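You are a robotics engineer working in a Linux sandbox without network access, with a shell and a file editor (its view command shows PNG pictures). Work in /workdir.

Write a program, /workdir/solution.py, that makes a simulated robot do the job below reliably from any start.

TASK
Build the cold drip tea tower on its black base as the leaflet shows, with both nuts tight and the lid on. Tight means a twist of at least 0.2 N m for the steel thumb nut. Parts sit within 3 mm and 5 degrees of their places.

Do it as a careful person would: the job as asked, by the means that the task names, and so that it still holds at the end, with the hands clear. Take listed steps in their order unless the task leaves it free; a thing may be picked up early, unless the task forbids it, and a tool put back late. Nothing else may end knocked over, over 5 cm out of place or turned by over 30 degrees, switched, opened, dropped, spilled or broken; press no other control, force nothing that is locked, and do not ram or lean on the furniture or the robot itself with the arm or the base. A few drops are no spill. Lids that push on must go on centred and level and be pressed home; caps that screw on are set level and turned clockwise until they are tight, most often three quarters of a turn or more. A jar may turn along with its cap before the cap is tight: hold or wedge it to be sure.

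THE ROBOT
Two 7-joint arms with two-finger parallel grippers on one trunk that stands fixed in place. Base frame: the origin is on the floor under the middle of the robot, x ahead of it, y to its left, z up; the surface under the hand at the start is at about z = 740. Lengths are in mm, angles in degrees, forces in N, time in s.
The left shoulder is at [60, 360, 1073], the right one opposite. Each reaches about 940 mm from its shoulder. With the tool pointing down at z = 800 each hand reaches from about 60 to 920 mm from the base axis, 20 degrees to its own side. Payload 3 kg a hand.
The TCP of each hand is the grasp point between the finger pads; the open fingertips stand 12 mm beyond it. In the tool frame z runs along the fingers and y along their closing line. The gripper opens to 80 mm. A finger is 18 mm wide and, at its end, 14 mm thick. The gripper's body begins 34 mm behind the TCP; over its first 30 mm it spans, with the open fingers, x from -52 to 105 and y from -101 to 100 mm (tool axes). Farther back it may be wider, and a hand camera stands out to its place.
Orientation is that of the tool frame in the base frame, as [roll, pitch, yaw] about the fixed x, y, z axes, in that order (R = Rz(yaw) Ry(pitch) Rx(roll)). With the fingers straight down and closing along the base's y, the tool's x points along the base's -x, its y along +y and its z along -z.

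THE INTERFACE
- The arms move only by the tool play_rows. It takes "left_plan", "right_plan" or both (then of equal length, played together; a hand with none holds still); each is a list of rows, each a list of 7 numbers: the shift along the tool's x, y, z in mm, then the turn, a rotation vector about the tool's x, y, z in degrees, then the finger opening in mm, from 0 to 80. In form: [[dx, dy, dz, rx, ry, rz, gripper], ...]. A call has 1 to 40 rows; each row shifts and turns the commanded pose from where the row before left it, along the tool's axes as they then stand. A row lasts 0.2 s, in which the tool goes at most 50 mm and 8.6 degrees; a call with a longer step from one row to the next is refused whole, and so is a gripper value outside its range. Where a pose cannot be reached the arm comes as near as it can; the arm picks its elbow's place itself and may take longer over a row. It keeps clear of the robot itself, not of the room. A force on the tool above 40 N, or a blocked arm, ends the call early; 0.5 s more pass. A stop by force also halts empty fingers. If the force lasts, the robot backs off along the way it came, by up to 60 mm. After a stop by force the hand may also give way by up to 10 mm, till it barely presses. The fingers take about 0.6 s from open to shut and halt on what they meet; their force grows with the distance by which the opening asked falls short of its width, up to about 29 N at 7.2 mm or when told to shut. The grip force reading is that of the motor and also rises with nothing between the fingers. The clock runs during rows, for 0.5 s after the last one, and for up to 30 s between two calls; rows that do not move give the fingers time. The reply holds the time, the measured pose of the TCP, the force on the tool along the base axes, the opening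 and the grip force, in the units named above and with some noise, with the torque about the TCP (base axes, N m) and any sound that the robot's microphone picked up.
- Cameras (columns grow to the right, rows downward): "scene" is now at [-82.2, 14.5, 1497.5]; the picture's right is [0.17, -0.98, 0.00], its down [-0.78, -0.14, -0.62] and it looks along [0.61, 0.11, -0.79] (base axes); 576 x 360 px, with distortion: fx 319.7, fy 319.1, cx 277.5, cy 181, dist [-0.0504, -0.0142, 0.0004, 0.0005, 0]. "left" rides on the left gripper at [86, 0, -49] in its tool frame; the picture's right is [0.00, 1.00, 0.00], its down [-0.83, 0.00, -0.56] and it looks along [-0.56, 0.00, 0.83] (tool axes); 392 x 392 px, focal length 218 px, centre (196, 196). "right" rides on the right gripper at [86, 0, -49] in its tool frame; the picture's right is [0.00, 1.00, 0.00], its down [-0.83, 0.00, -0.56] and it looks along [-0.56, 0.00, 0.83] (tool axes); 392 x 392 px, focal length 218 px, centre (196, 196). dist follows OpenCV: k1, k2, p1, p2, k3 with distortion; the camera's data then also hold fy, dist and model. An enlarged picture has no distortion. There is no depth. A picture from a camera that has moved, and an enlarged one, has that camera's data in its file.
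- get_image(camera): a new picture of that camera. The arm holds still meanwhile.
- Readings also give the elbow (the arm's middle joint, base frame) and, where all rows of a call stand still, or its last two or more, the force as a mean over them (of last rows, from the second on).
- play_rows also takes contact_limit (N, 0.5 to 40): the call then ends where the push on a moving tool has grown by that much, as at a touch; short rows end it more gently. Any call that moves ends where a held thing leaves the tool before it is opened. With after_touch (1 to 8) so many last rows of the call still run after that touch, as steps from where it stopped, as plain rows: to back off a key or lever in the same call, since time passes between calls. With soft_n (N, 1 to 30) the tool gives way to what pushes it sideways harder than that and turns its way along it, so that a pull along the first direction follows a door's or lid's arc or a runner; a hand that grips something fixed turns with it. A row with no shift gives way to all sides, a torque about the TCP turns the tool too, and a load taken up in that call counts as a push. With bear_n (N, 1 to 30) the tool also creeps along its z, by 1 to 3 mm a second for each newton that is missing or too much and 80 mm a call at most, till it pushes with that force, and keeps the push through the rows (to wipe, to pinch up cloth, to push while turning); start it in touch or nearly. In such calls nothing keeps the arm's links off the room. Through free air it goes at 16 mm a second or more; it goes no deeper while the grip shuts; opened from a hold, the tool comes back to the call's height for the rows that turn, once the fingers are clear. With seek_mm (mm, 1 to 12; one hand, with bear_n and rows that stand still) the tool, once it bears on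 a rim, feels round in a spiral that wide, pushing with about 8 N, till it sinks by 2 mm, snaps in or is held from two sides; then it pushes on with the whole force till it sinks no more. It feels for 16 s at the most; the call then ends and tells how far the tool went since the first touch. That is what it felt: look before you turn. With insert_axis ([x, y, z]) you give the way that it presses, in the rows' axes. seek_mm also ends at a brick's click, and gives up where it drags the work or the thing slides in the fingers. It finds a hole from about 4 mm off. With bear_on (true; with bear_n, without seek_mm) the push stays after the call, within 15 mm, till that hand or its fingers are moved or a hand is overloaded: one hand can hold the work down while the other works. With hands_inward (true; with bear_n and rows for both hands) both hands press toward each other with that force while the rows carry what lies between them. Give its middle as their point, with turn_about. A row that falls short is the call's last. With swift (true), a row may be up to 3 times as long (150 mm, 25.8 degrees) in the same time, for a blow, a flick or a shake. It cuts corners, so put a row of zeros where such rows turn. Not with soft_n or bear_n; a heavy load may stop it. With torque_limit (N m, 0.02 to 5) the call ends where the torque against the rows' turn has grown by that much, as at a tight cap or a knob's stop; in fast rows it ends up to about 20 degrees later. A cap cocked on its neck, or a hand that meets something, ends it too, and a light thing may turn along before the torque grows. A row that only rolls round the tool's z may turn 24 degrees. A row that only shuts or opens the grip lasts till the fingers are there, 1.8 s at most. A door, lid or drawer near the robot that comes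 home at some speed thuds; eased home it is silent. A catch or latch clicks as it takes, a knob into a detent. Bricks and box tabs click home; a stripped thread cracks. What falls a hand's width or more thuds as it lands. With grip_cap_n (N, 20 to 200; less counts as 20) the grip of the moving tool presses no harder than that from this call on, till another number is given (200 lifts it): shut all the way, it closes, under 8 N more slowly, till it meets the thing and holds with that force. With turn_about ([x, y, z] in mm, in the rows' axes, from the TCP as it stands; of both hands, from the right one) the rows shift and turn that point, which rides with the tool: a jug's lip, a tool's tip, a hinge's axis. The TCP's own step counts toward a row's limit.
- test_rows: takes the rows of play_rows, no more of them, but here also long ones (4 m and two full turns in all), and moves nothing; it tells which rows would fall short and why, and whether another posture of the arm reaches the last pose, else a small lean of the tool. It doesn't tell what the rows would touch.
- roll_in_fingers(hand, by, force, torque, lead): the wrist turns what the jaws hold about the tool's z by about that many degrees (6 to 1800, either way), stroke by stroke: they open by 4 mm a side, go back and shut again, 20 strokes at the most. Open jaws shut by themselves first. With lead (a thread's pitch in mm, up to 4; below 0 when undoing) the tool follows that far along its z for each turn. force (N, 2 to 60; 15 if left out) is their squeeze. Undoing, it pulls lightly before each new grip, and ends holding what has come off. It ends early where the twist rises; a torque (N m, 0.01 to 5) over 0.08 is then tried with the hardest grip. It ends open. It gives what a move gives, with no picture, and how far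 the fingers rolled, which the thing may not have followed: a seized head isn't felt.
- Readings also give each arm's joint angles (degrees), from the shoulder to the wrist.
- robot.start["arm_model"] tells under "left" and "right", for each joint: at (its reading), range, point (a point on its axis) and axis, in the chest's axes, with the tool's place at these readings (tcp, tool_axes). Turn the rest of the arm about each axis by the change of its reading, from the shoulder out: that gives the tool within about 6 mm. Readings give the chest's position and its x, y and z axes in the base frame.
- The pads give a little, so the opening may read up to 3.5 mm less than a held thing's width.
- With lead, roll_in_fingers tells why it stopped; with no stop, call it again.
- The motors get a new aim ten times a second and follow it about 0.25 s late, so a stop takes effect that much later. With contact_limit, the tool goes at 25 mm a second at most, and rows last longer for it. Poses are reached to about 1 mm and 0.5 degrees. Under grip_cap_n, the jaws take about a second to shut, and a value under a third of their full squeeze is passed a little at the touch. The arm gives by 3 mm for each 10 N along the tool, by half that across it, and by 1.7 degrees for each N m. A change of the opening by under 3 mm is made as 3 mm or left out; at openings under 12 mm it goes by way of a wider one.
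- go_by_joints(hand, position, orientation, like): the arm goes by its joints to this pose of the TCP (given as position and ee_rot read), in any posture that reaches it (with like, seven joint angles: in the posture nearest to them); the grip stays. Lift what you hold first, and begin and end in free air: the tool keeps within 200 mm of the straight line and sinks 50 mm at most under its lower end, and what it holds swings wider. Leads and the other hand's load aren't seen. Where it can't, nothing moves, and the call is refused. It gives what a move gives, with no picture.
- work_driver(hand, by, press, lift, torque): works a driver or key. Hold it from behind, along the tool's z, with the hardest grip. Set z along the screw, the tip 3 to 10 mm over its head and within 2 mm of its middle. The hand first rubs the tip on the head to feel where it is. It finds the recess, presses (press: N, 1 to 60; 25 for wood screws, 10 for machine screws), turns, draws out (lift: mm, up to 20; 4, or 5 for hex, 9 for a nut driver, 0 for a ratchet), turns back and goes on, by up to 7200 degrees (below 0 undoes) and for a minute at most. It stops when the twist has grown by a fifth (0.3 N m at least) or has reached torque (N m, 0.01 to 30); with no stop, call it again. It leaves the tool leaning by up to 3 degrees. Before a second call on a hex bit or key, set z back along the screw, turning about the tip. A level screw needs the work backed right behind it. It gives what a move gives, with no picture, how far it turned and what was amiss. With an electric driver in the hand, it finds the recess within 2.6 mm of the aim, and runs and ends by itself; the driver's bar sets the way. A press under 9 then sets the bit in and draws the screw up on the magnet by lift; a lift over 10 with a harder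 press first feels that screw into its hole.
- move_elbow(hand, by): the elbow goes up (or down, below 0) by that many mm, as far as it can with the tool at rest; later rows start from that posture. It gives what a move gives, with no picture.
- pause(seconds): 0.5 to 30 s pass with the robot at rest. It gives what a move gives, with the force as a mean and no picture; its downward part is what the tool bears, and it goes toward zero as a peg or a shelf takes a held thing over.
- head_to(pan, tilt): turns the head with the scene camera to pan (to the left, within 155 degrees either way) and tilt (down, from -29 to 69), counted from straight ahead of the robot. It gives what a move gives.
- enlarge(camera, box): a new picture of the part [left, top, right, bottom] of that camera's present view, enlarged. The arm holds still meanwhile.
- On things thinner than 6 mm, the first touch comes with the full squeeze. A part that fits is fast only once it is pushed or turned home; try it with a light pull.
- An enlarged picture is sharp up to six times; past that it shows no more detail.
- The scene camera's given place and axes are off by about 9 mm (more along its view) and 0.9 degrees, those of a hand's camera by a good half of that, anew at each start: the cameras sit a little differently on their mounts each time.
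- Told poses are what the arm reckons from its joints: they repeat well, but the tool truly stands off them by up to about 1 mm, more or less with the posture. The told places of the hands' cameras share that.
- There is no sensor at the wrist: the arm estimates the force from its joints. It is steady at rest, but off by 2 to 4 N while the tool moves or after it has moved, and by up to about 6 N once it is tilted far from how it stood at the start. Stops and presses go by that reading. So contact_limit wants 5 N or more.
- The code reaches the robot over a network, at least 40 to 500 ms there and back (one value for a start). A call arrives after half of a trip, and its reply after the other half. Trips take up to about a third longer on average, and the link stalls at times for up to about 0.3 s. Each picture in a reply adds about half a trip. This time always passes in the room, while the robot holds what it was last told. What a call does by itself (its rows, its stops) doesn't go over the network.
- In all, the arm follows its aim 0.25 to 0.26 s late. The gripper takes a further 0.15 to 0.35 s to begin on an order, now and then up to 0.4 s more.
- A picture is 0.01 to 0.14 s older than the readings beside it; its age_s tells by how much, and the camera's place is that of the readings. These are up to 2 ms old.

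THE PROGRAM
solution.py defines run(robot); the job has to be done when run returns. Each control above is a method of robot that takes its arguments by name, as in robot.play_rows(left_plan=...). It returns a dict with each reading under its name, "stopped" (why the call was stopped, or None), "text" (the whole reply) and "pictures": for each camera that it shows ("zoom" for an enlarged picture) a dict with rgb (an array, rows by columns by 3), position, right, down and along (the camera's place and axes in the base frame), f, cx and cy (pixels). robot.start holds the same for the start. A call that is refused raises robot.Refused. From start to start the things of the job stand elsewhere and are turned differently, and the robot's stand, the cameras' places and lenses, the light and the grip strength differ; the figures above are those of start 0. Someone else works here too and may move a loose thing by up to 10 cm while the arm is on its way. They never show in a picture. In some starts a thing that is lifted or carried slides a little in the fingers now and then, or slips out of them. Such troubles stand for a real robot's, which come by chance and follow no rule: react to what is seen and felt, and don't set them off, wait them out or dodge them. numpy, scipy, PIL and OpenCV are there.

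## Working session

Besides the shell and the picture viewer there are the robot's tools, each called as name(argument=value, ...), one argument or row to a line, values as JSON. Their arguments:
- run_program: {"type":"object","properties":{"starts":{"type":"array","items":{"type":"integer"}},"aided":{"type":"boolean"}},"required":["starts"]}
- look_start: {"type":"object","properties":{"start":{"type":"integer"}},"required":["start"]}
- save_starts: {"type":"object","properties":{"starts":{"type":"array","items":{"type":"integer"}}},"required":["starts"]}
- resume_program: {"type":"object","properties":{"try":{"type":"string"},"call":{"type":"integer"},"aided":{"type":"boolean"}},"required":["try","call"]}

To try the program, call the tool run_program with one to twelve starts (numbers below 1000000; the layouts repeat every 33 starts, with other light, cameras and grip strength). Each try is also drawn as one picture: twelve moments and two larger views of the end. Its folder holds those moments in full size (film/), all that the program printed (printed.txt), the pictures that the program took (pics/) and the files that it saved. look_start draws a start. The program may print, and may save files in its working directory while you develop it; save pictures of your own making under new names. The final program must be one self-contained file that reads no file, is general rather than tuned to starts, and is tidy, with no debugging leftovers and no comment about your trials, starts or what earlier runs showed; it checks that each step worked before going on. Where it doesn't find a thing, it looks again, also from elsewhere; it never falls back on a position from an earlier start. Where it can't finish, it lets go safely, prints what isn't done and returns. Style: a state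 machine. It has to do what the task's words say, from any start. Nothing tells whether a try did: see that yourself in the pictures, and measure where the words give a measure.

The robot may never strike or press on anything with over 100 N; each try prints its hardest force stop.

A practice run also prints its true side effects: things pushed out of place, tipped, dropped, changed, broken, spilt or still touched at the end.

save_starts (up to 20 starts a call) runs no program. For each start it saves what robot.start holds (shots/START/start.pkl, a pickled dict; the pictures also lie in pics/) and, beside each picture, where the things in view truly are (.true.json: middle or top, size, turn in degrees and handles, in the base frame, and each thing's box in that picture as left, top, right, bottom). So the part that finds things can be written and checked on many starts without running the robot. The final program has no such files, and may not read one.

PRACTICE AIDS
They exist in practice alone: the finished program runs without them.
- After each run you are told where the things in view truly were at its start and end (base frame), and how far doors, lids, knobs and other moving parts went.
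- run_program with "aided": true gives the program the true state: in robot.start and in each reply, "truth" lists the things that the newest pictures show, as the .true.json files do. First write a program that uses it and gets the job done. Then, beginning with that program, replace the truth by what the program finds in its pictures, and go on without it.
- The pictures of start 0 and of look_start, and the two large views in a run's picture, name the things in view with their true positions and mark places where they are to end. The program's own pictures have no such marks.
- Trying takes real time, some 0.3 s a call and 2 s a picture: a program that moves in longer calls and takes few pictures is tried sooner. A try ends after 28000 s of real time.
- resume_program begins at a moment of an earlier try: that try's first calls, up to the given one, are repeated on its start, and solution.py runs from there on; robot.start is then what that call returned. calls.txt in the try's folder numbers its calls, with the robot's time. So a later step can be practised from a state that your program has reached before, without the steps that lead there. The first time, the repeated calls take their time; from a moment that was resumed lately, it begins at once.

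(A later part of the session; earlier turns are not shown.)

```bash
cd /workdir; cat src/g_task.py
```

```text
# ---------------------------------------------------------------------------------------------
# The job
# ---------------------------------------------------------------------------------------------

class State(enum.Enum):
    """Each value is the name of the Builder's method for that state."""
    PARK = "park"
    FIND_BASE = "find_base"
    CALIBRATE = "calibrate"
    SURVEY = "survey"
    CHOOSE = "choose"
    APPROACH = "approach"
    GRASP = "grasp"
    LOOK_AROUND = "look_around"
    LIFT = "lift"
    SET_DOWN = "set_down"
    CARRY = "carry"
    ALIGN = "align"
    INSERT = "insert"
    TIGHTEN = "tighten"
    SETTLE = "settle"
    RELEASE = "release"
    CHECK = "check"
    RECOVER = "recover"
    ABANDON = "abandon"
    FINISH = "finish"
    DONE = "done"


OVER_PARTS, OVER_ALL = TABLE + 100, TABLE + 285
GAP = 7.0                   # between a part and its support, for the last look
SLIDE = 4.0                 # how far the part may slide in the fingers after that look
NUT_TORQUE, NUT_PITCH = 0.35, 1.25
WELL_PLACED, PLACED = 1.8, 3.0
MOST_TROUBLES, MOST_PICKS, MOST_REGRIPS = 9, 24, 2      # for each part
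MOST_ENDINGS = 4
# Where a part is aimed, try after try, beside the measured middle of its seat.
NUDGES = ((0, 0), (0, 0), (0.9, 0), (-0.5, 0.8), (-0.5, -0.8), (-1.7, 0), (0.9, 1.5), (0.9, -1.5))
QUARTERS = [(x, y, x + 220, y + 220) for x in (0, 172) for y in (0, 172)]
# Where a hand looks at the table from: x, y outwards on its own side, z, yaw inwards, tilt.
VIEWPOINTS = ((470, 220, 1230, 0, -15), (680, 150, 1120, 0, -15), (380, 330, 1120, 60, -5),
              (640, 300, 1120, 110, -5), (420, 60, 1130, -50, -10))


class Builder:
    """The state machine: each state is a method that returns the next state."""

    def __init__(self, robot):
        self.robot, self.scene = robot, Scene()
        self.arms = [Arm(robot, "left"), Arm(robot, "right")]
        self.planner = Planner(self.scene, self.arms)
        self.steps = list(STEPS)    # those still to do
        self.count = Counter()      # of the troubles and tries with the present part
        self.arm = self.pick = None
        self.direct = False         # whether the pick takes the part straight into the tower
        self.tight = False          # whether the present part, if a nut, has reached its torque

    def run(self):
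        state = State.PARK
        while state is not State.DONE:
            try:
                state = getattr(self, state.value)()
            except (Trouble, self.robot.Refused) as trouble:
                print(f"{state.value}, {self.step.part if self.steps else 'at the end'}: {trouble}")
                state = self.after_trouble(state)
        left = ", ".join(step.part for step in self.steps)
        print(f"Not done; these are not in the tower: {left}." if left else "The tower is built.")

    def after_trouble(self, state):
        if state in (State.ABANDON, State.FINISH):
            self.count["endings"] += 1
            return State.FINISH if self.count["endings"] < MOST_ENDINGS else State.DONE
        self.count["troubles"] += 1
        if self.count["troubles"] > MOST_TROUBLES:
            return State.ABANDON
        if state in (State.APPROACH, State.GRASP, State.LOOK_AROUND):
            self.planner.failed.append(self.pick)
        return state if state in (State.PARK, State.FIND_BASE, State.CALIBRATE) else State.RECOVER

    @property
    def step(self):
        return self.steps[0]

    @property
    def is_nut(self):
        return self.step.part.endswith("nut")

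    @property
    def is_shelf(self):
        return self.step.part.endswith("shelf")

    # ----- moving and looking

    def other(self, arm):
        return self.arms[arm is self.arms[0]]

    def floor(self):
        return OVER_PARTS if "leaflet" in self.scene.places else OVER_ALL

    def stow(self, arm):
        if apart(arm.pose, arm.home)[0] > 10:
            other = self.other(arm)
            cloud = np.vstack([cloud_of(self.scene.bodies()), other.chain.cloud(other.joints)])
            arm.travel(arm.home, cloud, self.floor())

    def travel(self, arm, goal):
        self.stow(self.other(arm))
        arm.travel(goal, self.planner.cloud(arm), self.floor())

    def back_off(self, arm):
        """Takes the hand and its load up, as far as the arm can, till they are clear of what is near."""
        near = "base" in self.scene.places and self.scene.over_base(arm.pose[:3, 3], 20)
        way = (self.scene.tower_top() + 23 if near else OVER_PARTS) - lowest(arm.pose, arm.corners())
        if arm.pose[2, 3] < OVER_ALL + 60:
            arm.glide(backed(arm.aim, max(way, 25.0)), 15.0)

    def measure_load(self, view):
        """Finds out how the part sits in the fingers, and tells whether it is seen there."""
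        fit = measure_held(view, self.arm.load)
        if fit.quality < 0.6:
            self.arm.refresh()
        if fit.quality > 0.4:
            self.arm.load = Body(self.arm.load.shape, fit.pose)
        return fit.quality > 0.4

    def load_in(self, view):
        """Measures the held part, and returns it where the picture shows it."""
        if not self.measure_load(view):
            raise Trouble("the part is not seen in the fingers")
        return Body(self.arm.load.shape, view.tool @ self.arm.load.pose)

    def locate_base(self, view, held=()):
        if not self.scene.locate("base", [view], held):
            raise Trouble("the base is not where it was")

    def over_seat(self, height):
        """The tool pose that holds the part's foot at this height over its support's."""
        shape, pose = self.arm.held
        return shape.aligned(self.scene.seat(self.step, height), pose) @ inverse(self.arm.load.pose)

    def height_of(self, z):
        return z - self.scene.places[self.step.support][2, 3]

    def foot_height(self):
        return self.height_of(self.arm.held.pose[2, 3])

    def rest_height(self):
        """The lowest height to which the fingers can take the part's foot."""
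        fingertips = self.height_of(lowest(self.arm.pose, finger_shape(0).corners))
        return max(self.step.seat, self.foot_height() - fingertips + self.step.rim + 1.2)

    # ----- getting ready

    def park(self):
        for arm in self.arms:
            arm.rise(max(0.0, OVER_ALL + 40 - arm.pose[2, 3]))
        for arm in self.arms:
            self.stow(arm)
        return State.FIND_BASE

    def find_base(self):
        camera = Camera()
        for pan, tilt in ((0, 50), (20, 45), (-20, 55)):
            self.robot.head_to(pan=pan, tilt=tilt)
            view = View(self.robot.get_image(camera="scene")["pictures"]["scene"], camera)
            for fit in Chart([view], [], cell=4.0).candidates(SHAPES["base"], 1):
                if fit.quality > 0.5:
                    self.scene.places["base"] = fit.pose
                    return State.CALIBRATE
        raise Trouble("the base is not seen")

    def calibrate(self):
        """Each hand's camera finds its own mount from pictures of the base."""
        for arm in self.arms:
            sightings, base, arm.camera.mount = [], self.scene.places["base"], np.eye(4)
            for pose in self.planner.views_of_base(arm):
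                self.travel(arm, pose)
                if not sightings:
                    chart = Chart([arm.look()], [], base[:2, 3] - 280, base[:2, 3] + 280)
                    base = next((fit.pose for fit in chart.candidates(SHAPES["base"], 1)), base)
                view = arm.look(arm.frame_around(apply(base, ROUGH_BASE.corners * 1.15)))
                fit, sighting = sight_base(view, base, 25.0)
                if fit.quality > 0.6:
                    sightings.append(sighting)
                    base, miss = calibrate(arm.camera, sightings, base)
                    self.scene.places["base"] = base
            if len(sightings) < 4 or miss > 1.0:
                raise Trouble(f"the {arm.side} camera's pictures of the base do not agree")
        return State.SURVEY

    def survey(self):
        """Looks over the table, from one place after another, till every thing is found."""
        scene, part, views = self.scene, self.step.part, []
        for index, (x, y, z, yaw, tilt) in enumerate(VIEWPOINTS):
            for arm in self.arms[::-1]:
                self.travel(arm, tool_pose((x, y * arm.outwards, z), -yaw * arm.outwards, tilt))
                views += [arm.look(box) for box in QUARTERS]
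            # Fallen parts are harder to make out, so they are judged from more sides.
            if index >= scene.disturbed and scene.find_all(self.step, views):
                break
        for name in ("leaflet", part):
            if name not in scene.places:
                scene.mistakes.clear()
                raise Trouble(f"the {name} is not seen")
        return State.CHOOSE

    # ----- taking a part

    def choose(self):
        if self.step.part not in self.scene.places:
            return State.SURVEY
        self.count["picks"] += 1
        if self.count["picks"] > MOST_PICKS:
            return State.ABANDON
        self.pick, self.direct = self.planner.choose(self.step)
        self.arm = self.pick.arm
        return State.APPROACH

    def approach(self):
        """Comes over the part and looks whether it and its neighbours are as they were."""
        arm, scene = self.arm, self.scene
        planned = dict(scene.places)
        arm.set_fingers(self.pick.grip.opening)
        self.travel(arm, backed(self.pick.pose, self.pick.lift))
        if not self.sight_part(scene.disturbed):
            return State.LOOK_AROUND
        scene.review([arm.look()])
        return State.GRASP if self.follow_part(planned) else State.CHOOSE

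    def sight_part(self, may_have_fallen):
        """Measures the part from close by, and tells whether it is there."""
        name, scene = self.step.part, self.scene
        views = [self.arm.look_at(scene.body(name))]
        if not shown(views, scene.body(name), scene.bodies(name), 0.25):
            return True
        if may_have_fallen and not scene.in_seat(self.step, scene.places[name]):
            return scene.inspect(name, views)
        return scene.confirm(name, views)

    def follow_part(self, planned):
        """Moves the pick along with the part, and tells whether things are still much as planned."""
        before, now = planned[self.step.part], self.scene.places[self.step.part]
        turns = self.is_shelf or posture(now) == 1 or posture(now) != posture(before)
        change = now @ inverse(before) if turns else frame((now - before)[:3, 3])
        self.pick = self.pick._replace(pose=change @ self.pick.pose)
        moved = max(apart(pose, self.scene.places[name])[0] for name, pose in planned.items())
        return max(moved, apart(change, np.eye(4))[1]) < 8

    def grasp(self):
        """Goes down to the part, with a look at it half way and one at the end, and shuts the fingers."""
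        name, arm, scene = self.step.part, self.arm, self.scene
        arm.go(backed(self.pick.pose, self.pick.lift))
        up = way_out(self.pick.pose)
        for way, pace in ((35.0, 5.0), (0.0, 2.5)):
            if arm.lower([((arm.pose - self.pick.pose)[:3, 3] @ up - way, pace)], up=up):
                raise Trouble("the hand met something on its way to the part")
            planned = dict(scene.places)
            there = self.sight_part(scene.disturbed and way > 0)
            if not (there and self.follow_part(planned)):
                arm.go(backed(arm.aim, self.pick.lift - way), 25.0)
                return State.CHOOSE if there else State.LOOK_AROUND
            arm.steer(backed(self.pick.pose, way), tolerance=0.7, tries=2)
        # The fingers will centre the part between them, and leave it as it is in the other two ways.
        pose = SHAPES[name].aligned(scene.places[name], self.pick.pose)
        planned, found = inverse(self.pick.pose) @ pose, inverse(arm.pose) @ pose
        load = Body(SHAPES[name], shifted(planned, (found - planned)[:3, 3] * [1, 0, 1]))
        if not arm.take(load, self.pick.grip):
            raise Trouble("the fingers did not shut on the part")
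        del scene.places[name]
        scene.mistakes.clear()
        self.count["nudges"] = self.count["setbacks"] = 0
        return State.LIFT

    def look_around(self):
        """The part is not under the hand; it may have been moved."""
        name, scene = self.step.part, self.scene
        middle = apply(scene.places.pop(name), SHAPES[name].middle)
        scene.mistakes.append(middle)
        if not scene.find(name, [self.arm.look()], middle, scene.disturbed):
            raise Trouble("the part is not where it was")
        return State.CHOOSE

    def lift(self):
        """Lifts the part; one that has been taken again in its seat stays in there."""
        step, arm = self.step, self.arm
        if self.direct and self.scene.in_seat(step, arm.held.pose):
            if self.is_nut:
                return State.TIGHTEN
            arm.rise(2.0)
            self.load_in(arm.look_at(arm.held))
            return State.INSERT
        arm.go(backed(arm.aim, self.pick.lift), 25.0)
        return State.CARRY if self.direct else State.SET_DOWN

    def set_down(self):
        """Puts the part on a free spot from which it can be taken anew."""
        step, arm, opening = self.step, self.arm, self.pick.grip.opening
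        self.measure_load(arm.look_at(arm.held))
        rest = self.planner.relay(step, self.pick, arm.load, self.planner.seaters(step))
        if rest is None:
            raise Trouble("there is no free spot for the part")
        letting_go = rest.tool @ arm.load.pose
        self.travel(arm, backed(rest.tool, rest.lift))
        view = arm.look()
        doubt = 5 if self.measure_load(view) else 25
        self.scene.review([view], [arm.held])
        if overlap(Body(arm.load.shape, rest.pose), self.scene.bodies()) > -12:
            raise Trouble("the spot for the part is no longer free")
        goal, fingers = letting_go @ inverse(arm.load.pose), finger_shape(round(opening)).corners
        goal = shifted(goal, max(0.0, TABLE + 1.5 - lowest(goal, fingers)) * UP)
        arm.go(backed(goal, rest.lift))
        spare = min(4.0, lowest(goal, fingers) - TABLE - 1.5)
        arm.lower([(rest.lift - 1 - doubt, 5.0), (1 + doubt + spare, 0.8)], up=way_out(goal))
        if arm.pose[2, 3] > goal[2, 3] + doubt:
            raise Trouble("the part met something over the table")
        self.scene.places[step.part] = rest.pose
        arm.let_go(opening)
        arm.go(backed(arm.aim, rest.lift), 25.0)
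        return State.CHOOSE

    # ----- putting it into the tower

    def carry(self):
        """Brings the part over the tower and measures both."""
        step, arm, seat = self.step, self.arm, self.scene.seat(self.step)
        seated, merit = self.planner.seating(arm, step, inverse(arm.load.pose), self.pick.grip.width + 6)
        if not np.isfinite(merit) or not workable(seated):
            return State.SET_DOWN
        over = shifted(seated, (self.scene.tower_top() + 25 - seat[2, 3]) * UP)
        if self.is_shelf:
            # It would hide the posts, so it is held aside: away from the hand, or towards the arm.
            side = (seat - seated)[:3, 3] + (arm.chain.shoulder - seat[:3, 3]) / 100
            over = shifted(over, 77 * np.sign(side @ seat[:3, 1]) * seat[:3, 1])
        self.travel(arm, over)
        view = arm.look()
        self.locate_base(view, [self.load_in(view)])
        return State.ALIGN

    def align(self):
        """Holds the part just over its seat, looks at both, and steers the one over the other."""
        step, arm, scene = self.step, self.arm, self.scene
        if self.foot_height() > step.entry + GAP + 3:
            arm.go(self.over_seat(max(step.entry + GAP, self.height_of(scene.tower_top() + 12))), 15.0)
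            if arm.lower([(self.foot_height() - step.entry - GAP, 4.0)]):
                raise Trouble("the part met something over its place")
        corners = arm.load.shape.corners
        around = [apply(arm.held.pose, corners * [1.3, 1.3, 0.8]),
                  apply(scene.seat(step, step.entry - 8), corners * [1.3, 1.3, 0])]
        view = arm.look(arm.frame_around(np.vstack(around)))
        held = [self.load_in(view)]
        if not self.is_shelf and not scene.adjust(step.support, [view], held):
            self.locate_base(arm.look(), held)
        goal = shifted(self.over_seat(step.entry + GAP - 3), (*NUDGES[self.count["nudges"]], 0))
        if apart(arm.pose, goal)[0] > 12:
            raise Trouble("the part and its seat are far apart")
        arm.steer(goal, arm.load.pose[:3, 3])
        return State.INSERT

    def insert(self):
        """Lowers the part into its seat; if it catches, lifts it for another try."""
        step, arm, height = self.step, self.arm, self.foot_height()
        if self.is_nut:
            arm.lower([(height - step.seat, 0.7)])
            if abs(self.foot_height() - step.entry) < 2.5:
                arm.feel_in()
            if self.foot_height() < step.entry - 2.5:
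                return State.TIGHTEN
        else:
            inside, nearly = min(height, step.entry - 3), self.rest_height() + 2
            caught = arm.lower([(height - inside, 0.8), (inside - nearly, max(1.0, (inside - nearly) / 30))])
            home = self.rest_height() + SLIDE
            if caught and self.is_shelf and home < self.foot_height() < step.entry - 2:
                arm.feel_in()
            if self.foot_height() < home:
                return State.SETTLE
        self.count["nudges"] += 1
        if self.count["nudges"] >= len(NUDGES):
            self.count["nudges"] = 0
            raise Trouble("the part does not go in")
        arm.rise(step.entry + GAP - self.foot_height(), 6.0)
        return State.ALIGN

    def tighten(self):
        step, arm = self.step, self.arm
        self.scene.places[step.part] = self.scene.seat(step)
        deepest = arm.pose[2, 3] - (self.foot_height() - step.seat) - 2.5
        for _ in range(5):
            self.tight = arm.screw(NUT_TORQUE, NUT_PITCH)
            if arm.stopped or arm.pose[2, 3] < deepest:
                break
        return State.RELEASE

    def settle(self):
        """Uses the seat's play to bring the part nearer to the tower's middle, and presses it home."""
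        step, arm, rest = self.step, self.arm, self.rest_height()
        inwards = self.scene.place(step) - self.scene.seat(step)[:3, 3]
        arm.steer(shifted(self.over_seat(rest + 2), inwards / 2), arm.load.pose[:3, 3], tries=3)
        arm.lower([(self.foot_height() - rest + step.press / 2 * (rest <= step.seat), 0.6)], step.press)
        if self.foot_height() > rest + SLIDE:
            raise Trouble("the part does not go home")
        return State.RELEASE

    def release(self):
        step, arm = self.step, self.arm
        self.scene.places[step.part] = self.scene.seat(step)
        arm.let_go(self.pick.grip.width + (16 if step.rim else 6))
        arm.rise(max(45.0, self.scene.tower_top() + 35 - arm.pose[2, 3]), 15.0)
        if self.is_nut:
            arm.unwind()
        return State.CHECK

    def check(self):
        """Measures the part against the tower; one that sits badly or is not tight is taken again."""
        step, arm, scene = self.step, self.arm, self.scene
        self.locate_base(arm.look_at(*scene.tower()))
        if not scene.find_in_tower(step, [arm.look_at(scene.body(step.part))]):
            raise Trouble("the part is not seen in its place")
        pose = scene.places[step.part]
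        allowed = WELL_PLACED if self.count["regrips"] < MOST_REGRIPS else PLACED
        off = (pose[:3, 3] - scene.place(step)) * (UP if self.is_nut else 1)    # a thread centres its nut
        if length(off) > allowed or lean(pose) > 3 or self.is_nut and not self.tight:
            self.count["regrips"] += 1
            return State.CHOOSE
        scene.built.append(step.part)
        del self.steps[0]
        self.count, self.tight, self.planner.failed = Counter(), False, []
        return State.CHOOSE if self.steps else State.FINISH

    # ----- after a trouble, and at the end

    def recover(self):
        """Backs off; a part that is still held is tried again, any other is looked for anew."""
        step, arm, scene = self.step, self.arm, self.scene
        if arm is None:
            return State.SURVEY
        arm.refresh()
        if not arm.load:
            arm.set_fingers(max(arm.opening, self.pick.grip.width + 6))
        self.back_off(arm)
        if arm.load:
            self.count["setbacks"] += 1
            return State.CARRY if self.direct and self.count["setbacks"] == 1 else State.SET_DOWN
        scene.disturbed = True
        scene.places.pop(step.part, None)
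        if scene.over_base(arm.pose[:3, 3]):
            if scene.find_in_tower(step, [arm.look_at(Body(SHAPES[step.part], scene.seat(step)))]):
                return State.CHECK
        return State.SURVEY

    def abandon(self):
        """Gives the job up; a part that is still held is put on the table."""
        if self.arm and self.arm.load:
            self.back_off(self.arm)
            self.set_down()
        return State.FINISH

    def finish(self):
        for arm in self.arms:
            if arm.load:
                arm.lower([(lowest(arm.pose, arm.corners()) - TABLE + 3, 3.0)])
                arm.let_go(arm.width + 10)
            self.back_off(arm)
        for arm in self.arms:
            self.stow(arm)
        return State.DONE


def run(robot):
    Builder(robot).run()
```

```bash
cd /workdir; cat src/d_arm.py; cat dev/t43.py; cat dev/lib.py
```

```text
# ---------------------------------------------------------------------------------------------
# The arms
# ---------------------------------------------------------------------------------------------

CAMERA_MOUNT = frame((86.0, 0.0, -49.2), yaw=90.0, roll=-34.17)
CAMERA_FOCAL, CAMERA_SIZE = 218.3, 392
ELBOW_STRAIGHT = 27.0
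TOUCH = 6.0                 # the force, in N, that counts as a touch
ROOM = 22.0                 # the gap that a travelling arm keeps where it can
SELF_MARGIN = 30.0
# Spheres that cover the forearm: how far back from the wrist, how far aside, and the radius.
FOREARM = ((0, -8, 50), (0, 25, 50), (0, 60, 51), (0, 92, 50), (45, 92, 48), (90, 85, 46), (135, 70, 48),
           (175, 40, 58), (215, 15, 62), (255, 0, 62), (300, 0, 62), (345, 0, 62))

Leg = namedtuple("Leg", "stops gap")


class Chain:
    """An arm's joints: which poses it reaches, and where its links then are."""

    def __init__(self, start, side):
        model = start["arm_model"][side]
        chest = pose_of(start["chest position"], np.transpose(start["chest axes"]))
        self.points = apply(chest, model["point"])
        self.axes = unit(np.array(model["axis"]) @ chest[:3, :3].T)
        self.tool = chest @ pose_of(model["tcp"], np.transpose(model["tool_axes"]))
        self.at, self.limits = np.array(model["at"]), np.array(model["range"], float)
        self.limits[3, 0] = ELBOW_STRAIGHT + 3
        self.shoulder, self.sense = self.points[0], np.sign(self.axes[0, 2])
        self.middle_twist = -self.sense * self.limits[6].mean()

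    def forward(self, joints):
        """The tool's poses, and each joint's point and axis."""
        turn, shift = np.tile(np.eye(3), (len(joints), 1, 1)), np.zeros((len(joints), 3))
        points, axes = [], []
        for point, axis, angle in zip(self.points, self.axes, (joints - self.at).T):
            points.append(turn @ point + shift)
            axes.append(turn @ axis)
            turn = turn @ rotation(angle[:, None] * axis)
            shift = points[-1] - turn @ point
        return pose_of(shift, turn) @ self.tool, np.stack(points, 1), np.stack(axes, 1)

    def coordinates(self, poses):
        """Tool poses as bearing, radius and height from the shoulder, wrist twist and two leans."""
        offset = poses[:, :3, 3] - self.shoulder
        azimuth = np.degrees(np.arctan2(offset[:, 1], offset[:, 0]))
        turn = poses[:, :3, :3] @ POINTING_DOWN[:3, :3].T
        leans = unit(np.cross(turn[:, 2], UP)) * np.degrees(np.arccos(np.clip(turn[:, 2, 2:], -1, 1)))
        level = turn @ rotation(-leans)
        yaw = np.degrees(np.arctan2(level[:, 1, 0], level[:, 0, 0]))
        twist = self.middle_twist + wrapped(yaw - azimuth - self.middle_twist)
        return np.column_stack([azimuth, length(offset[:, :2]), poses[:, 2, 3], twist, leans[:, :2]])

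    def poses(self, coordinates):
        azimuth, radius, z, twist, lean_x, lean_y = np.transpose(coordinates)
        x = self.shoulder[0] + radius * np.cos(np.radians(azimuth))
        y = self.shoulder[1] + radius * np.sin(np.radians(azimuth))
        turn = rotation((azimuth + twist)[:, None] * UP) @ rotation(np.column_stack([lean_x, lean_y, 0 * z]))
        return pose_of(np.column_stack([x, y, z]), turn @ POINTING_DOWN[:3, :3])

    def between(self, first, last, pace):
        """Tool poses, one for each row, that lead from one pose to another and come to rest."""
        start, end = self.coordinates(np.array([first, last]))
        change = end - start
        way = length(np.array([np.radians(change[0]) * max(start[1], end[1]), change[1], change[2]]))
        turn = abs(change[0] + change[3]) + length(change[4:])
        count = int(1.5 * max(way / pace, turn / 8)) + 1
        time = np.minimum(np.arange(1, count + 2)[:, None] / count, 1)
        return self.poses(start + time ** 2 * (3 - 2 * time) * change)

    def solve(self, poses):
        """Joint angles with the elbow up, and how far they are from their limits (below 0: beyond)."""
        coordinates, free = self.coordinates(poses), [0, 1, 3, 4, 5, 6]
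        joints = np.tile([0.0, 10.0, 0.0, 110.0, 0.0, 60.0, 0.0], (len(poses), 1))
        joints[:, 0], joints[:, 6] = self.sense * coordinates[:, 0], -self.sense * coordinates[:, 3]
        for _ in range(16):
            tools, points, axes = self.forward(joints)
            turn = rotation_vector(poses[:, :3, :3] @ tools[:, :3, :3].transpose(0, 2, 1))
            error = np.hstack([poses[:, :3, 3] - tools[:, :3, 3], 200 * np.radians(turn)])
            change = np.concatenate([np.cross(axes, tools[:, None, :3, 3] - points), 200 * axes], 2)[:, free]
            normal = change @ change.transpose(0, 2, 1) + 20 * np.eye(6)
            step = np.degrees(np.linalg.solve(normal, change @ error[..., None])[..., 0])
            joints[:, free] += step / np.maximum(1, abs(step).max(1, keepdims=True) / 25)
            joints[:, 3] = np.maximum(joints[:, 3], ELBOW_STRAIGHT + 2)
        ease = np.minimum(joints - self.limits[:, 0], self.limits[:, 1] - joints).min(1)
        return joints, np.where(length(error) < 1, ease, -length(error))

    def spheres(self, joints):
        """The tool's poses, and spheres (x, y, z, radius) that cover the arm from elbow to wrist."""
        tools, points, axes = self.forward(joints)
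        elbow, wrist, inwards = points[:, 3], points[:, 4], self.sense * axes[:, 5]
        forearm = unit(axes[:, 4] * np.sign(((elbow - wrist) * axes[:, 4]).sum(1, keepdims=True)))
        balls = [(wrist + back * forearm + aside * inwards, radius) for back, aside, radius in FOREARM]
        balls += [(elbow, 85)] + [(tools[:, :3, 3] - back * tools[:, :3, 2], 48) for back in (180, 210, 245)]
        balls.append(((balls[0][0] + balls[-2][0]) / 2, 48))
        balls = [np.column_stack([centre, np.full(len(centre), radius)]) for centre, radius in balls]
        return tools, np.stack(balls, 1)

    def cloud(self, joints):
        """The arm and its hand in one posture, with the margin by which the other arm keeps off."""
        tools, balls = self.spheres(joints[None])
        column = [[*self.shoulder - drop * UP, 100] for drop in range(-70, 350, 70)]
        return np.vstack([balls[0], cloud_of([Body(PALM, tools[0])]), column]) + [0, 0, 0, SELF_MARGIN]

    def gaps(self, joints, cloud, opening, load=None):
        """For each posture, the least gap to the cloud and, but for the fingers, to the table."""
        gaps = []
        for pose, balls in zip(*self.spheres(joints)):
            local = apply(inverse(pose), cloud[:, :3])
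            near = length(local - [0, 0, -50]) < 220 + cloud[:, 3]
            local, radii = local[near], cloud[near, 3]
            high = cloud[cloud[:, 2] + cloud[:, 3] > balls[:, 2].min() - 120]
            found = [lowest(pose, PALM.corners) - TABLE, PALM.distance(local) - radii,
                     finger_shape(round(opening)).distance(local) - radii,
                     length(high[:, None, :3] - balls[:, :3]) - high[:, 3:] - balls[:, 3]]
            if load:
                found += [load.shape.distance(apply(inverse(load.pose), local)) - radii,
                          lowest(pose, corners_of(load)) - TABLE]
            gaps.append(min(values.min(initial=60) for values in found))
        return np.array(gaps)


class Arm:
    """One arm with its gripper and its camera."""

    def __init__(self, robot, side):
        self.robot, self.side = robot, side
        self.chain, self.camera = Chain(robot.start, side), Camera()
        self.outwards = np.sign(self.chain.shoulder[1])
        self.home = tool_pose((340, 525 * self.outwards, 1220), 0)
        self.stowed = self.chain.cloud(self.chain.solve(self.home[None])[0][0])
        self.opening = 80.0         # the commanded opening
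        self.load = None            # the held body, in the tool's frame
        self.read(robot.start)
        self.aim = self.pose        # the commanded pose, from which rows are counted

    def read(self, reply):
        self.reply, self.stopped = reply, reply.get("stopped")
        self.pose = frame(reply[self.side + "_position"], *reply[self.side + "_ee_rot"][::-1])
        self.width = reply[self.side + "_gripper_width"]
        self.joints = np.array(reply[self.side + "_joint angles"])

    def check_load(self):
        if self.load and (self.width < self.opening + 3 or "left the tool" in (self.stopped or "")):
            self.load = None
            raise Trouble("the part has left the fingers")

    @property
    def held(self):
        """The held body where it now is."""
        return Body(self.load.shape, self.pose @ self.load.pose)

    def corners(self):
        """Of the hand and its load, in the tool's frame."""
        loads = [corners_of(self.load)] if self.load else []
        return np.vstack([PALM.corners, finger_shape(round(self.width)).corners, *loads])

    # ----- short moves, by rows

    def play(self, poses, **options):
        """Plays a row for each pose, and tells whether all of them ran."""
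        for first in range(0, len(poses), 40):
            rows, aim = [], self.aim
            for pose in poses[first:first + 40]:
                step, aim = inverse(aim) @ pose, pose
                rows.append(np.r_[step[:3, 3], rotation_vector(step[:3, :3]), self.opening].tolist())
            self.read(self.robot.play_rows(**{self.side + "_plan": rows}, **options))
            distance, angle = apart(aim, self.pose)
            self.aim = self.pose if self.stopped or distance > 3 or angle > 1 else aim
            self.check_load()
            if self.stopped or distance > 15 or angle > 5:
                return False
        return True

    def refresh(self):
        """Takes new readings; they tell whether the load is still there."""
        self.play([self.aim])

    def glide(self, goal, pace, **options):
        return self.play(self.chain.between(self.aim, goal, pace), **options)

    def go(self, goal, pace=40.0):
        if not self.glide(goal, pace):
            raise Trouble(f"the {self.side} arm was stopped ({self.stopped or 'out of reach'})")

    def rise(self, way, pace=25.0):
        self.go(shifted(self.aim, way * UP), pace)

    def steer(self, goal, point=(0, 0, 0), tolerance=0.4, tries=4):
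        """Corrects the pose in small steps till a point that rides on the tool is where it belongs."""
        for attempt in range(tries):
            error = apply(goal, point) - apply(self.pose, point)
            turn = rotation_vector(goal[:3, :3] @ self.pose[:3, :3].T)
            if length(error * [1, 1, 0.3]) < tolerance and length(turn) < 1.1 * tolerance:
                break
            gain = 0.9 if attempt == 0 and length(error) > 1.5 else 0.6
            axes = rotation(gain * turn * (length(turn) > 0.5 * tolerance)) @ self.aim[:3, :3]
            nearer = pose_of(apply(self.aim, point) + gain * error - axes @ point, axes)
            if not self.glide(nearer, 4.0, contact_limit=TOUCH):
                break

    def lower(self, stretches, limit=TOUCH, up=UP):
        """Goes down by stretches of (way, way in a row), and tells whether it touched something."""
        steps = [way / np.ceil(way / pace) for way, pace in stretches if way > 0
                 for _ in range(int(np.ceil(way / pace)))]
        return not self.play([shifted(self.aim, -way * up) for way in np.cumsum(steps)], contact_limit=limit)

    def feel_in(self):
        """Feels around under a light push till the load sinks on."""
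        self.play([self.aim] * 2, bear_n=TOUCH, seek_mm=2.0)
        self.aim = self.pose

    # ----- long moves, by the joints

    def leg(self, start, end, cloud, floor=0.0, first=None):
        """The stops between two sets of coordinates, and the least gap on the way through them."""
        change = abs(end - start)
        count = int(max(change[0] / 50, change[1:3].max() / 260, length(change[4:]) / 55)) + 2
        poses = self.chain.poses(np.linspace(start, end, count))
        joints, ease = self.chain.solve(poses)
        if first is not None:
            joints[0], ease[0] = first, 0
        if ease.min() < 0:
            return Leg([], -np.inf)
        path = np.vstack([np.linspace(a, b, int(max(abs(b - a) / [2, 2, 2, 2, 5, 5, 8])) + 2)
                          for a, b in zip(joints, joints[1:])])
        if lowest(self.chain.forward(path)[0], self.corners()).min() < floor:
            return Leg([], -np.inf)
        gaps = self.chain.gaps(path, cloud, self.width, self.load)
        # A leg out of a tight place is as good as it can be if it gets no tighter.
        gap = ROOM if not floor and gaps.min() > gaps[0] - 1 else gaps.min()
        return Leg(list(zip(poses, joints)), min(gap, ROOM))

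    def exits(self, place, height, cloud, first=None):
        """The two best legs from a place up to a height, each with the coordinates of its end."""
        ends = [(place[0], np.clip(place[1], 330, radius), height, place[3], *share * place[4:].round(1))
                for share, radius in itertools.product((1, 0), (900, 740, 620, 500))]
        legs = [(self.leg(place, end, cloud, first=first), end) for end in np.array([*dict.fromkeys(ends)])]
        return sorted((entry for entry in legs if entry[0].gap > 3), key=lambda entry: -entry[0].gap)[:2]

    def route(self, goal, cloud, floor):
        """The stops of the lowest way to the goal that is in reach and has room all along."""
        start, end = self.chain.coordinates(np.array([self.pose, goal]))
        best = Leg([], 3.0)
        for height in max(start[2], end[2]) + np.array([0, 40, 80, 130, 190, 260, 340]):
            exits = self.exits(start, height, cloud, self.joints), self.exits(end, height, cloud)
            for (up, over_start), (down, over_end) in itertools.product(*exits):
                over = self.leg(over_start, over_end, cloud, floor)
                gap = min(up.gap, over.gap, down.gap)
                if gap > best.gap:
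                    best = Leg(up.stops[1:] + over.stops[1:] + down.stops[-2::-1], gap)
                if best.gap >= ROOM:
                    return best.stops
        if not best.stops:
            raise Trouble(f"the {self.side} arm has no free way")
        return best.stops

    def travel(self, goal, cloud, floor):
        """Goes to the goal; on the level part of the way, hand and load stay over the floor."""
        for pose, joints in self.route(goal, cloud, floor):
            if max(apart(self.aim, pose)) > 1.5:
                self.swing(pose, joints)

    def swing(self, pose, joints, splits=3):
        """Goes to the pose by the joints; a way that the robot refuses is asked for in halves."""
        angles = Rotation.from_matrix(pose[:3, :3]).as_euler("xyz", degrees=True)
        try:
            self.read(self.robot.go_by_joints(hand=self.side, position=pose[:3, 3].tolist(),
                                              orientation=angles.tolist(), like=joints.tolist()))
        except self.robot.Refused:
            if not splits:
                raise
            halfway = (self.joints + joints) / 2
            self.swing(self.chain.forward(halfway[None])[0][0], halfway, splits - 1)
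            self.swing(pose, joints, splits - 1)
            return
        arrived = not self.stopped and apart(self.pose, pose)[0] < 5
        self.aim = pose if arrived else self.pose
        self.check_load()
        if not arrived:
            raise Trouble(f"the {self.side} arm was stopped on its way ({self.stopped})")

    # ----- the fingers and the camera

    def set_fingers(self, opening):
        self.opening = float(np.clip(opening, 0, 80))
        self.refresh()

    def take(self, load, grip):
        """Shuts the fingers on a body, and tells whether they hold it."""
        self.set_fingers(grip.width + 0.5)
        self.set_fingers(0 if grip.rough else grip.width - 12)
        held = self.width > 3 if grip.rough else -7 < self.width - grip.width < 3
        self.load = load if held else None
        return held

    def let_go(self, opening):
        self.load = None
        self.set_fingers(min(opening, self.width + 3.5))
        self.set_fingers(opening)

    def screw(self, torque, pitch):
        """Turns on what the fingers hold, and tells whether it has got that tight."""
        self.load = None
        self.read(self.robot.roll_in_fingers(hand=self.side, by=1800, force=15, torque=torque, lead=pitch))
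        self.aim, self.opening = self.pose, self.width
        return "torque asked for" in (self.stopped or "")

    def unwind(self):
        """Rolls the hand where it is till its wrist is well inside its range."""
        twist, sense = self.joints[6], np.sign(self.chain.axes[6] @ self.chain.tool[:3, 2])
        turn = sense * (np.clip(twist, *self.chain.limits[6] + [70, -70]) - twist)
        self.play([self.aim @ frame(yaw=yaw) for yaw in np.linspace(0, turn, int(abs(turn) / 7) + 2)[1:]])

    def frame_around(self, points):
        """The part of the camera's picture that just holds the points; None for all of it."""
        local = apply(inverse(self.pose @ CAMERA_MOUNT @ self.camera.mount), points)
        pixels = CAMERA_SIZE / 2 + CAMERA_FOCAL * local[:, :2] / np.maximum(local[:, 2:], 1)
        pixels = np.clip(pixels, 0, CAMERA_SIZE)
        side = int(np.clip(1.1 * np.ptp(pixels, axis=0).max() + 8, 66, CAMERA_SIZE))
        left, top = np.clip((pixels.min(0) + pixels.max(0) - side) / 2, 0, CAMERA_SIZE - side).astype(int)
        return (left, top, left + side, top + side) if side < 0.9 * CAMERA_SIZE else None

    def look(self, box=None):
        """A picture from the hand's camera, or of a part of its view."""
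        if box is None:
            picture = self.robot.get_image(camera=self.side)["pictures"][self.side]
        else:
            picture = self.robot.enlarge(camera=self.side, box=[*map(int, box)])["pictures"]["zoom"]
        view, expected = View(picture, self.camera), self.pose @ CAMERA_MOUNT
        self.camera.offsets.append(np.r_[view.told[:3, 3] - expected[:3, 3],
                                         rotation_vector(view.told[:3, :3] @ expected[:3, :3].T)])
        view.place()
        view.tool = view.nominal @ inverse(CAMERA_MOUNT)
        hand = (HOUSING, finger_shape(round(self.width)))
        view.riders = [Body(shape, inverse(CAMERA_MOUNT)) for shape in hand]
        return view

    def look_at(self, *bodies):
        return self.look(self.frame_around(corners_of(*bodies)))
exec(open('/workdir/dev/lib.py').read())
f=sorted(glob.glob('/workdir/runs/026_start95/d*survey.pkl'))[int(sys.argv[1])]
d=load(f); V=d['views']; print(f,len(V)); P=dict(d['places']); P.pop('flask',None)
sc=Scene(); sc.places=P; sh,others=sc.target('flask'); ims=[]
fits=measure_fallen(V,sh,np.r_[805,-219,TABLE],others); best=max(fits,key=lambda f:f.quality); b=Body(sh,best.pose)
print([round(f.quality,2) for f in fits],colour_match(V,b,others))
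for v in clearest(V,b,others,4):
    c=v.project(apply(b.pose,sh.middle)).astype(int); r=int(55/v.grain(b.pose[:3,3])); sl=np.s_[max(0,c[1]-r):c[1]+r,max(0,c[0]-r):c[0]+r]; sl4=np.s_[max(0,c[1]-r)*4:(c[1]+r)*4,max(0,c[0]-r)*4:(c[0]+r)*4]
    ims+=[v.rgb[sl],overlay(v,[b],others,4)[sl4],np.uint8(255*np.dstack([v.colour('amber')]*3))[sl]]
    px=v.project(apply(b.pose,disc(22,20))); t=sample(v.tones,px); print(np.percentile(t,[10,50,90],axis=0).T.round(2).tolist(),refine([v],b,others,resting_slack(sh,b.pose,1.,.4,.5),(1.5,1,.7)).quality)
sheet(ims,'/workdir/v/a.png',6,320)
import pickle,json,time,sys,glob,os
_src=''.join(open(f).read()+'\n' for f in sorted(glob.glob('/workdir/src/*.py')))
open('/tmp/_lib_src.py','w').write(_src)
exec(compile(_src,'/tmp/_lib_src.py','exec'))
np.set_printoptions(precision=2,suppress=True,linewidth=200)
NAMES={'tea tower base':'base','amber tea flask':'flask','green leaf glass':'green glass','blue water glass':'blue glass','dark lower shelf':'dark shelf','pale upper shelf':'pale shelf','leaf sieve':'sieve','wooden tower lid':'lid','steel thumb nut':'first nut','tea tower leaflet':'leaflet'}
def truth_of(things):
    T={}
    for t in things:
        n=NAMES.get(t['name'])
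        if n is None: continue
        if n in T: n='second nut'
        T[n]=frame([*t['centre'][:2],t['centre'][2]-t['size'][2]/2],t['yaw'])
    return T
def shot(i):
    s=pickle.load(open(f'/workdir/shots/{i%33}/start.pkl','rb'))
    return s,truth_of(json.load(open(f'/workdir/shots/{i%33}/pics/000_scene.true.json'))['things'])
def overlay(view, bodies, others=(), scale=2, colours=((255,0,255),(0,255,255),(255,255,0),(255,0,0))):
    im=cv2.resize(view.rgb,None,fx=scale,fy=scale,interpolation=cv2.INTER_CUBIC).copy()
    for k,b in enumerate(bodies):
        pts,_=view.outline(b,[o for o in list(others)+list(bodies) if o is not b])
        for u,v in view.project(pts)*scale:
            cv2.circle(im,(int(u*8-4),int(v*8-4)),6,colours[k%len(colours)],-1,cv2.LINE_AA,3)
    return im
def sheet(images,out,cols=3,size=520):
    from PIL import Image
    rows=(len(images)+cols-1)//cols
    W=Image.new('RGB',(cols*size,rows*size))
    for k,im in enumerate(images):
        im=Image.fromarray(im); s=size/max(im.size); im=im.resize((int(im.width*s),int(im.height*s)),Image.LANCZOS)
        W.paste(im,((k%cols)*size,(k//cols)*size))
    W.save(out)
def topview(places,extra=(),title=''):
    im=np.full((700,700,3),255,np.uint8)
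    def px(p): return np.stack([350-(p[...,1]-50)*0.7,700-(p[...,0]-100)*0.7],-1)
    for n,p in places.items():
        for h in SHAPES[n].hulls:
            cv2.polylines(im,[cv2.convexHull(px(apply(p,h)).astype(np.int32))],True,(0,0,0),1)
        cv2.putText(im,n,tuple(px(p[:3,3]).astype(int).tolist()),0,0.45,(200,0,0),1)
    for b in extra:
        for h in b.shape.hulls:
            cv2.polylines(im,[cv2.convexHull(px(apply(b.pose,h)).astype(np.int32))],True,(0,0,255),1)
    for y in (360,-360): cv2.circle(im,tuple(px(np.array([60,y])).astype(int).tolist()),int(800*0.7),(0,160,0),1)
    cv2.putText(im,title,(5,20),0,0.7,(0,0,0),2)
    return im
def unpack(d):
    cam=Camera(); cam.mount=d['mount']; cam.tints=list(d['tints'])
    t=d['told']; v=View(dict(rgb=d['rgb'],right=t[:3,0],down=t[:3,1],along=t[:3,2],position=t[:3,3],f=d['focal'][0],cx=d['centre'][0],cy=d['centre'][1]),cam)
    v.nominal=d['nominal']; v.pose=v.nominal@cam.mount; v.eye=v.pose[:3,3]; v.tool=d['tool']
    v.riders=[Body(s,inverse(CAMERA_MOUNT)) for s in (HOUSING,finger_shape(round(d['width'])))]
    return v
def load(f):
    d=pickle.load(open(f,'rb')); d['views']=[unpack(v) for v in d['views']]; return d
```

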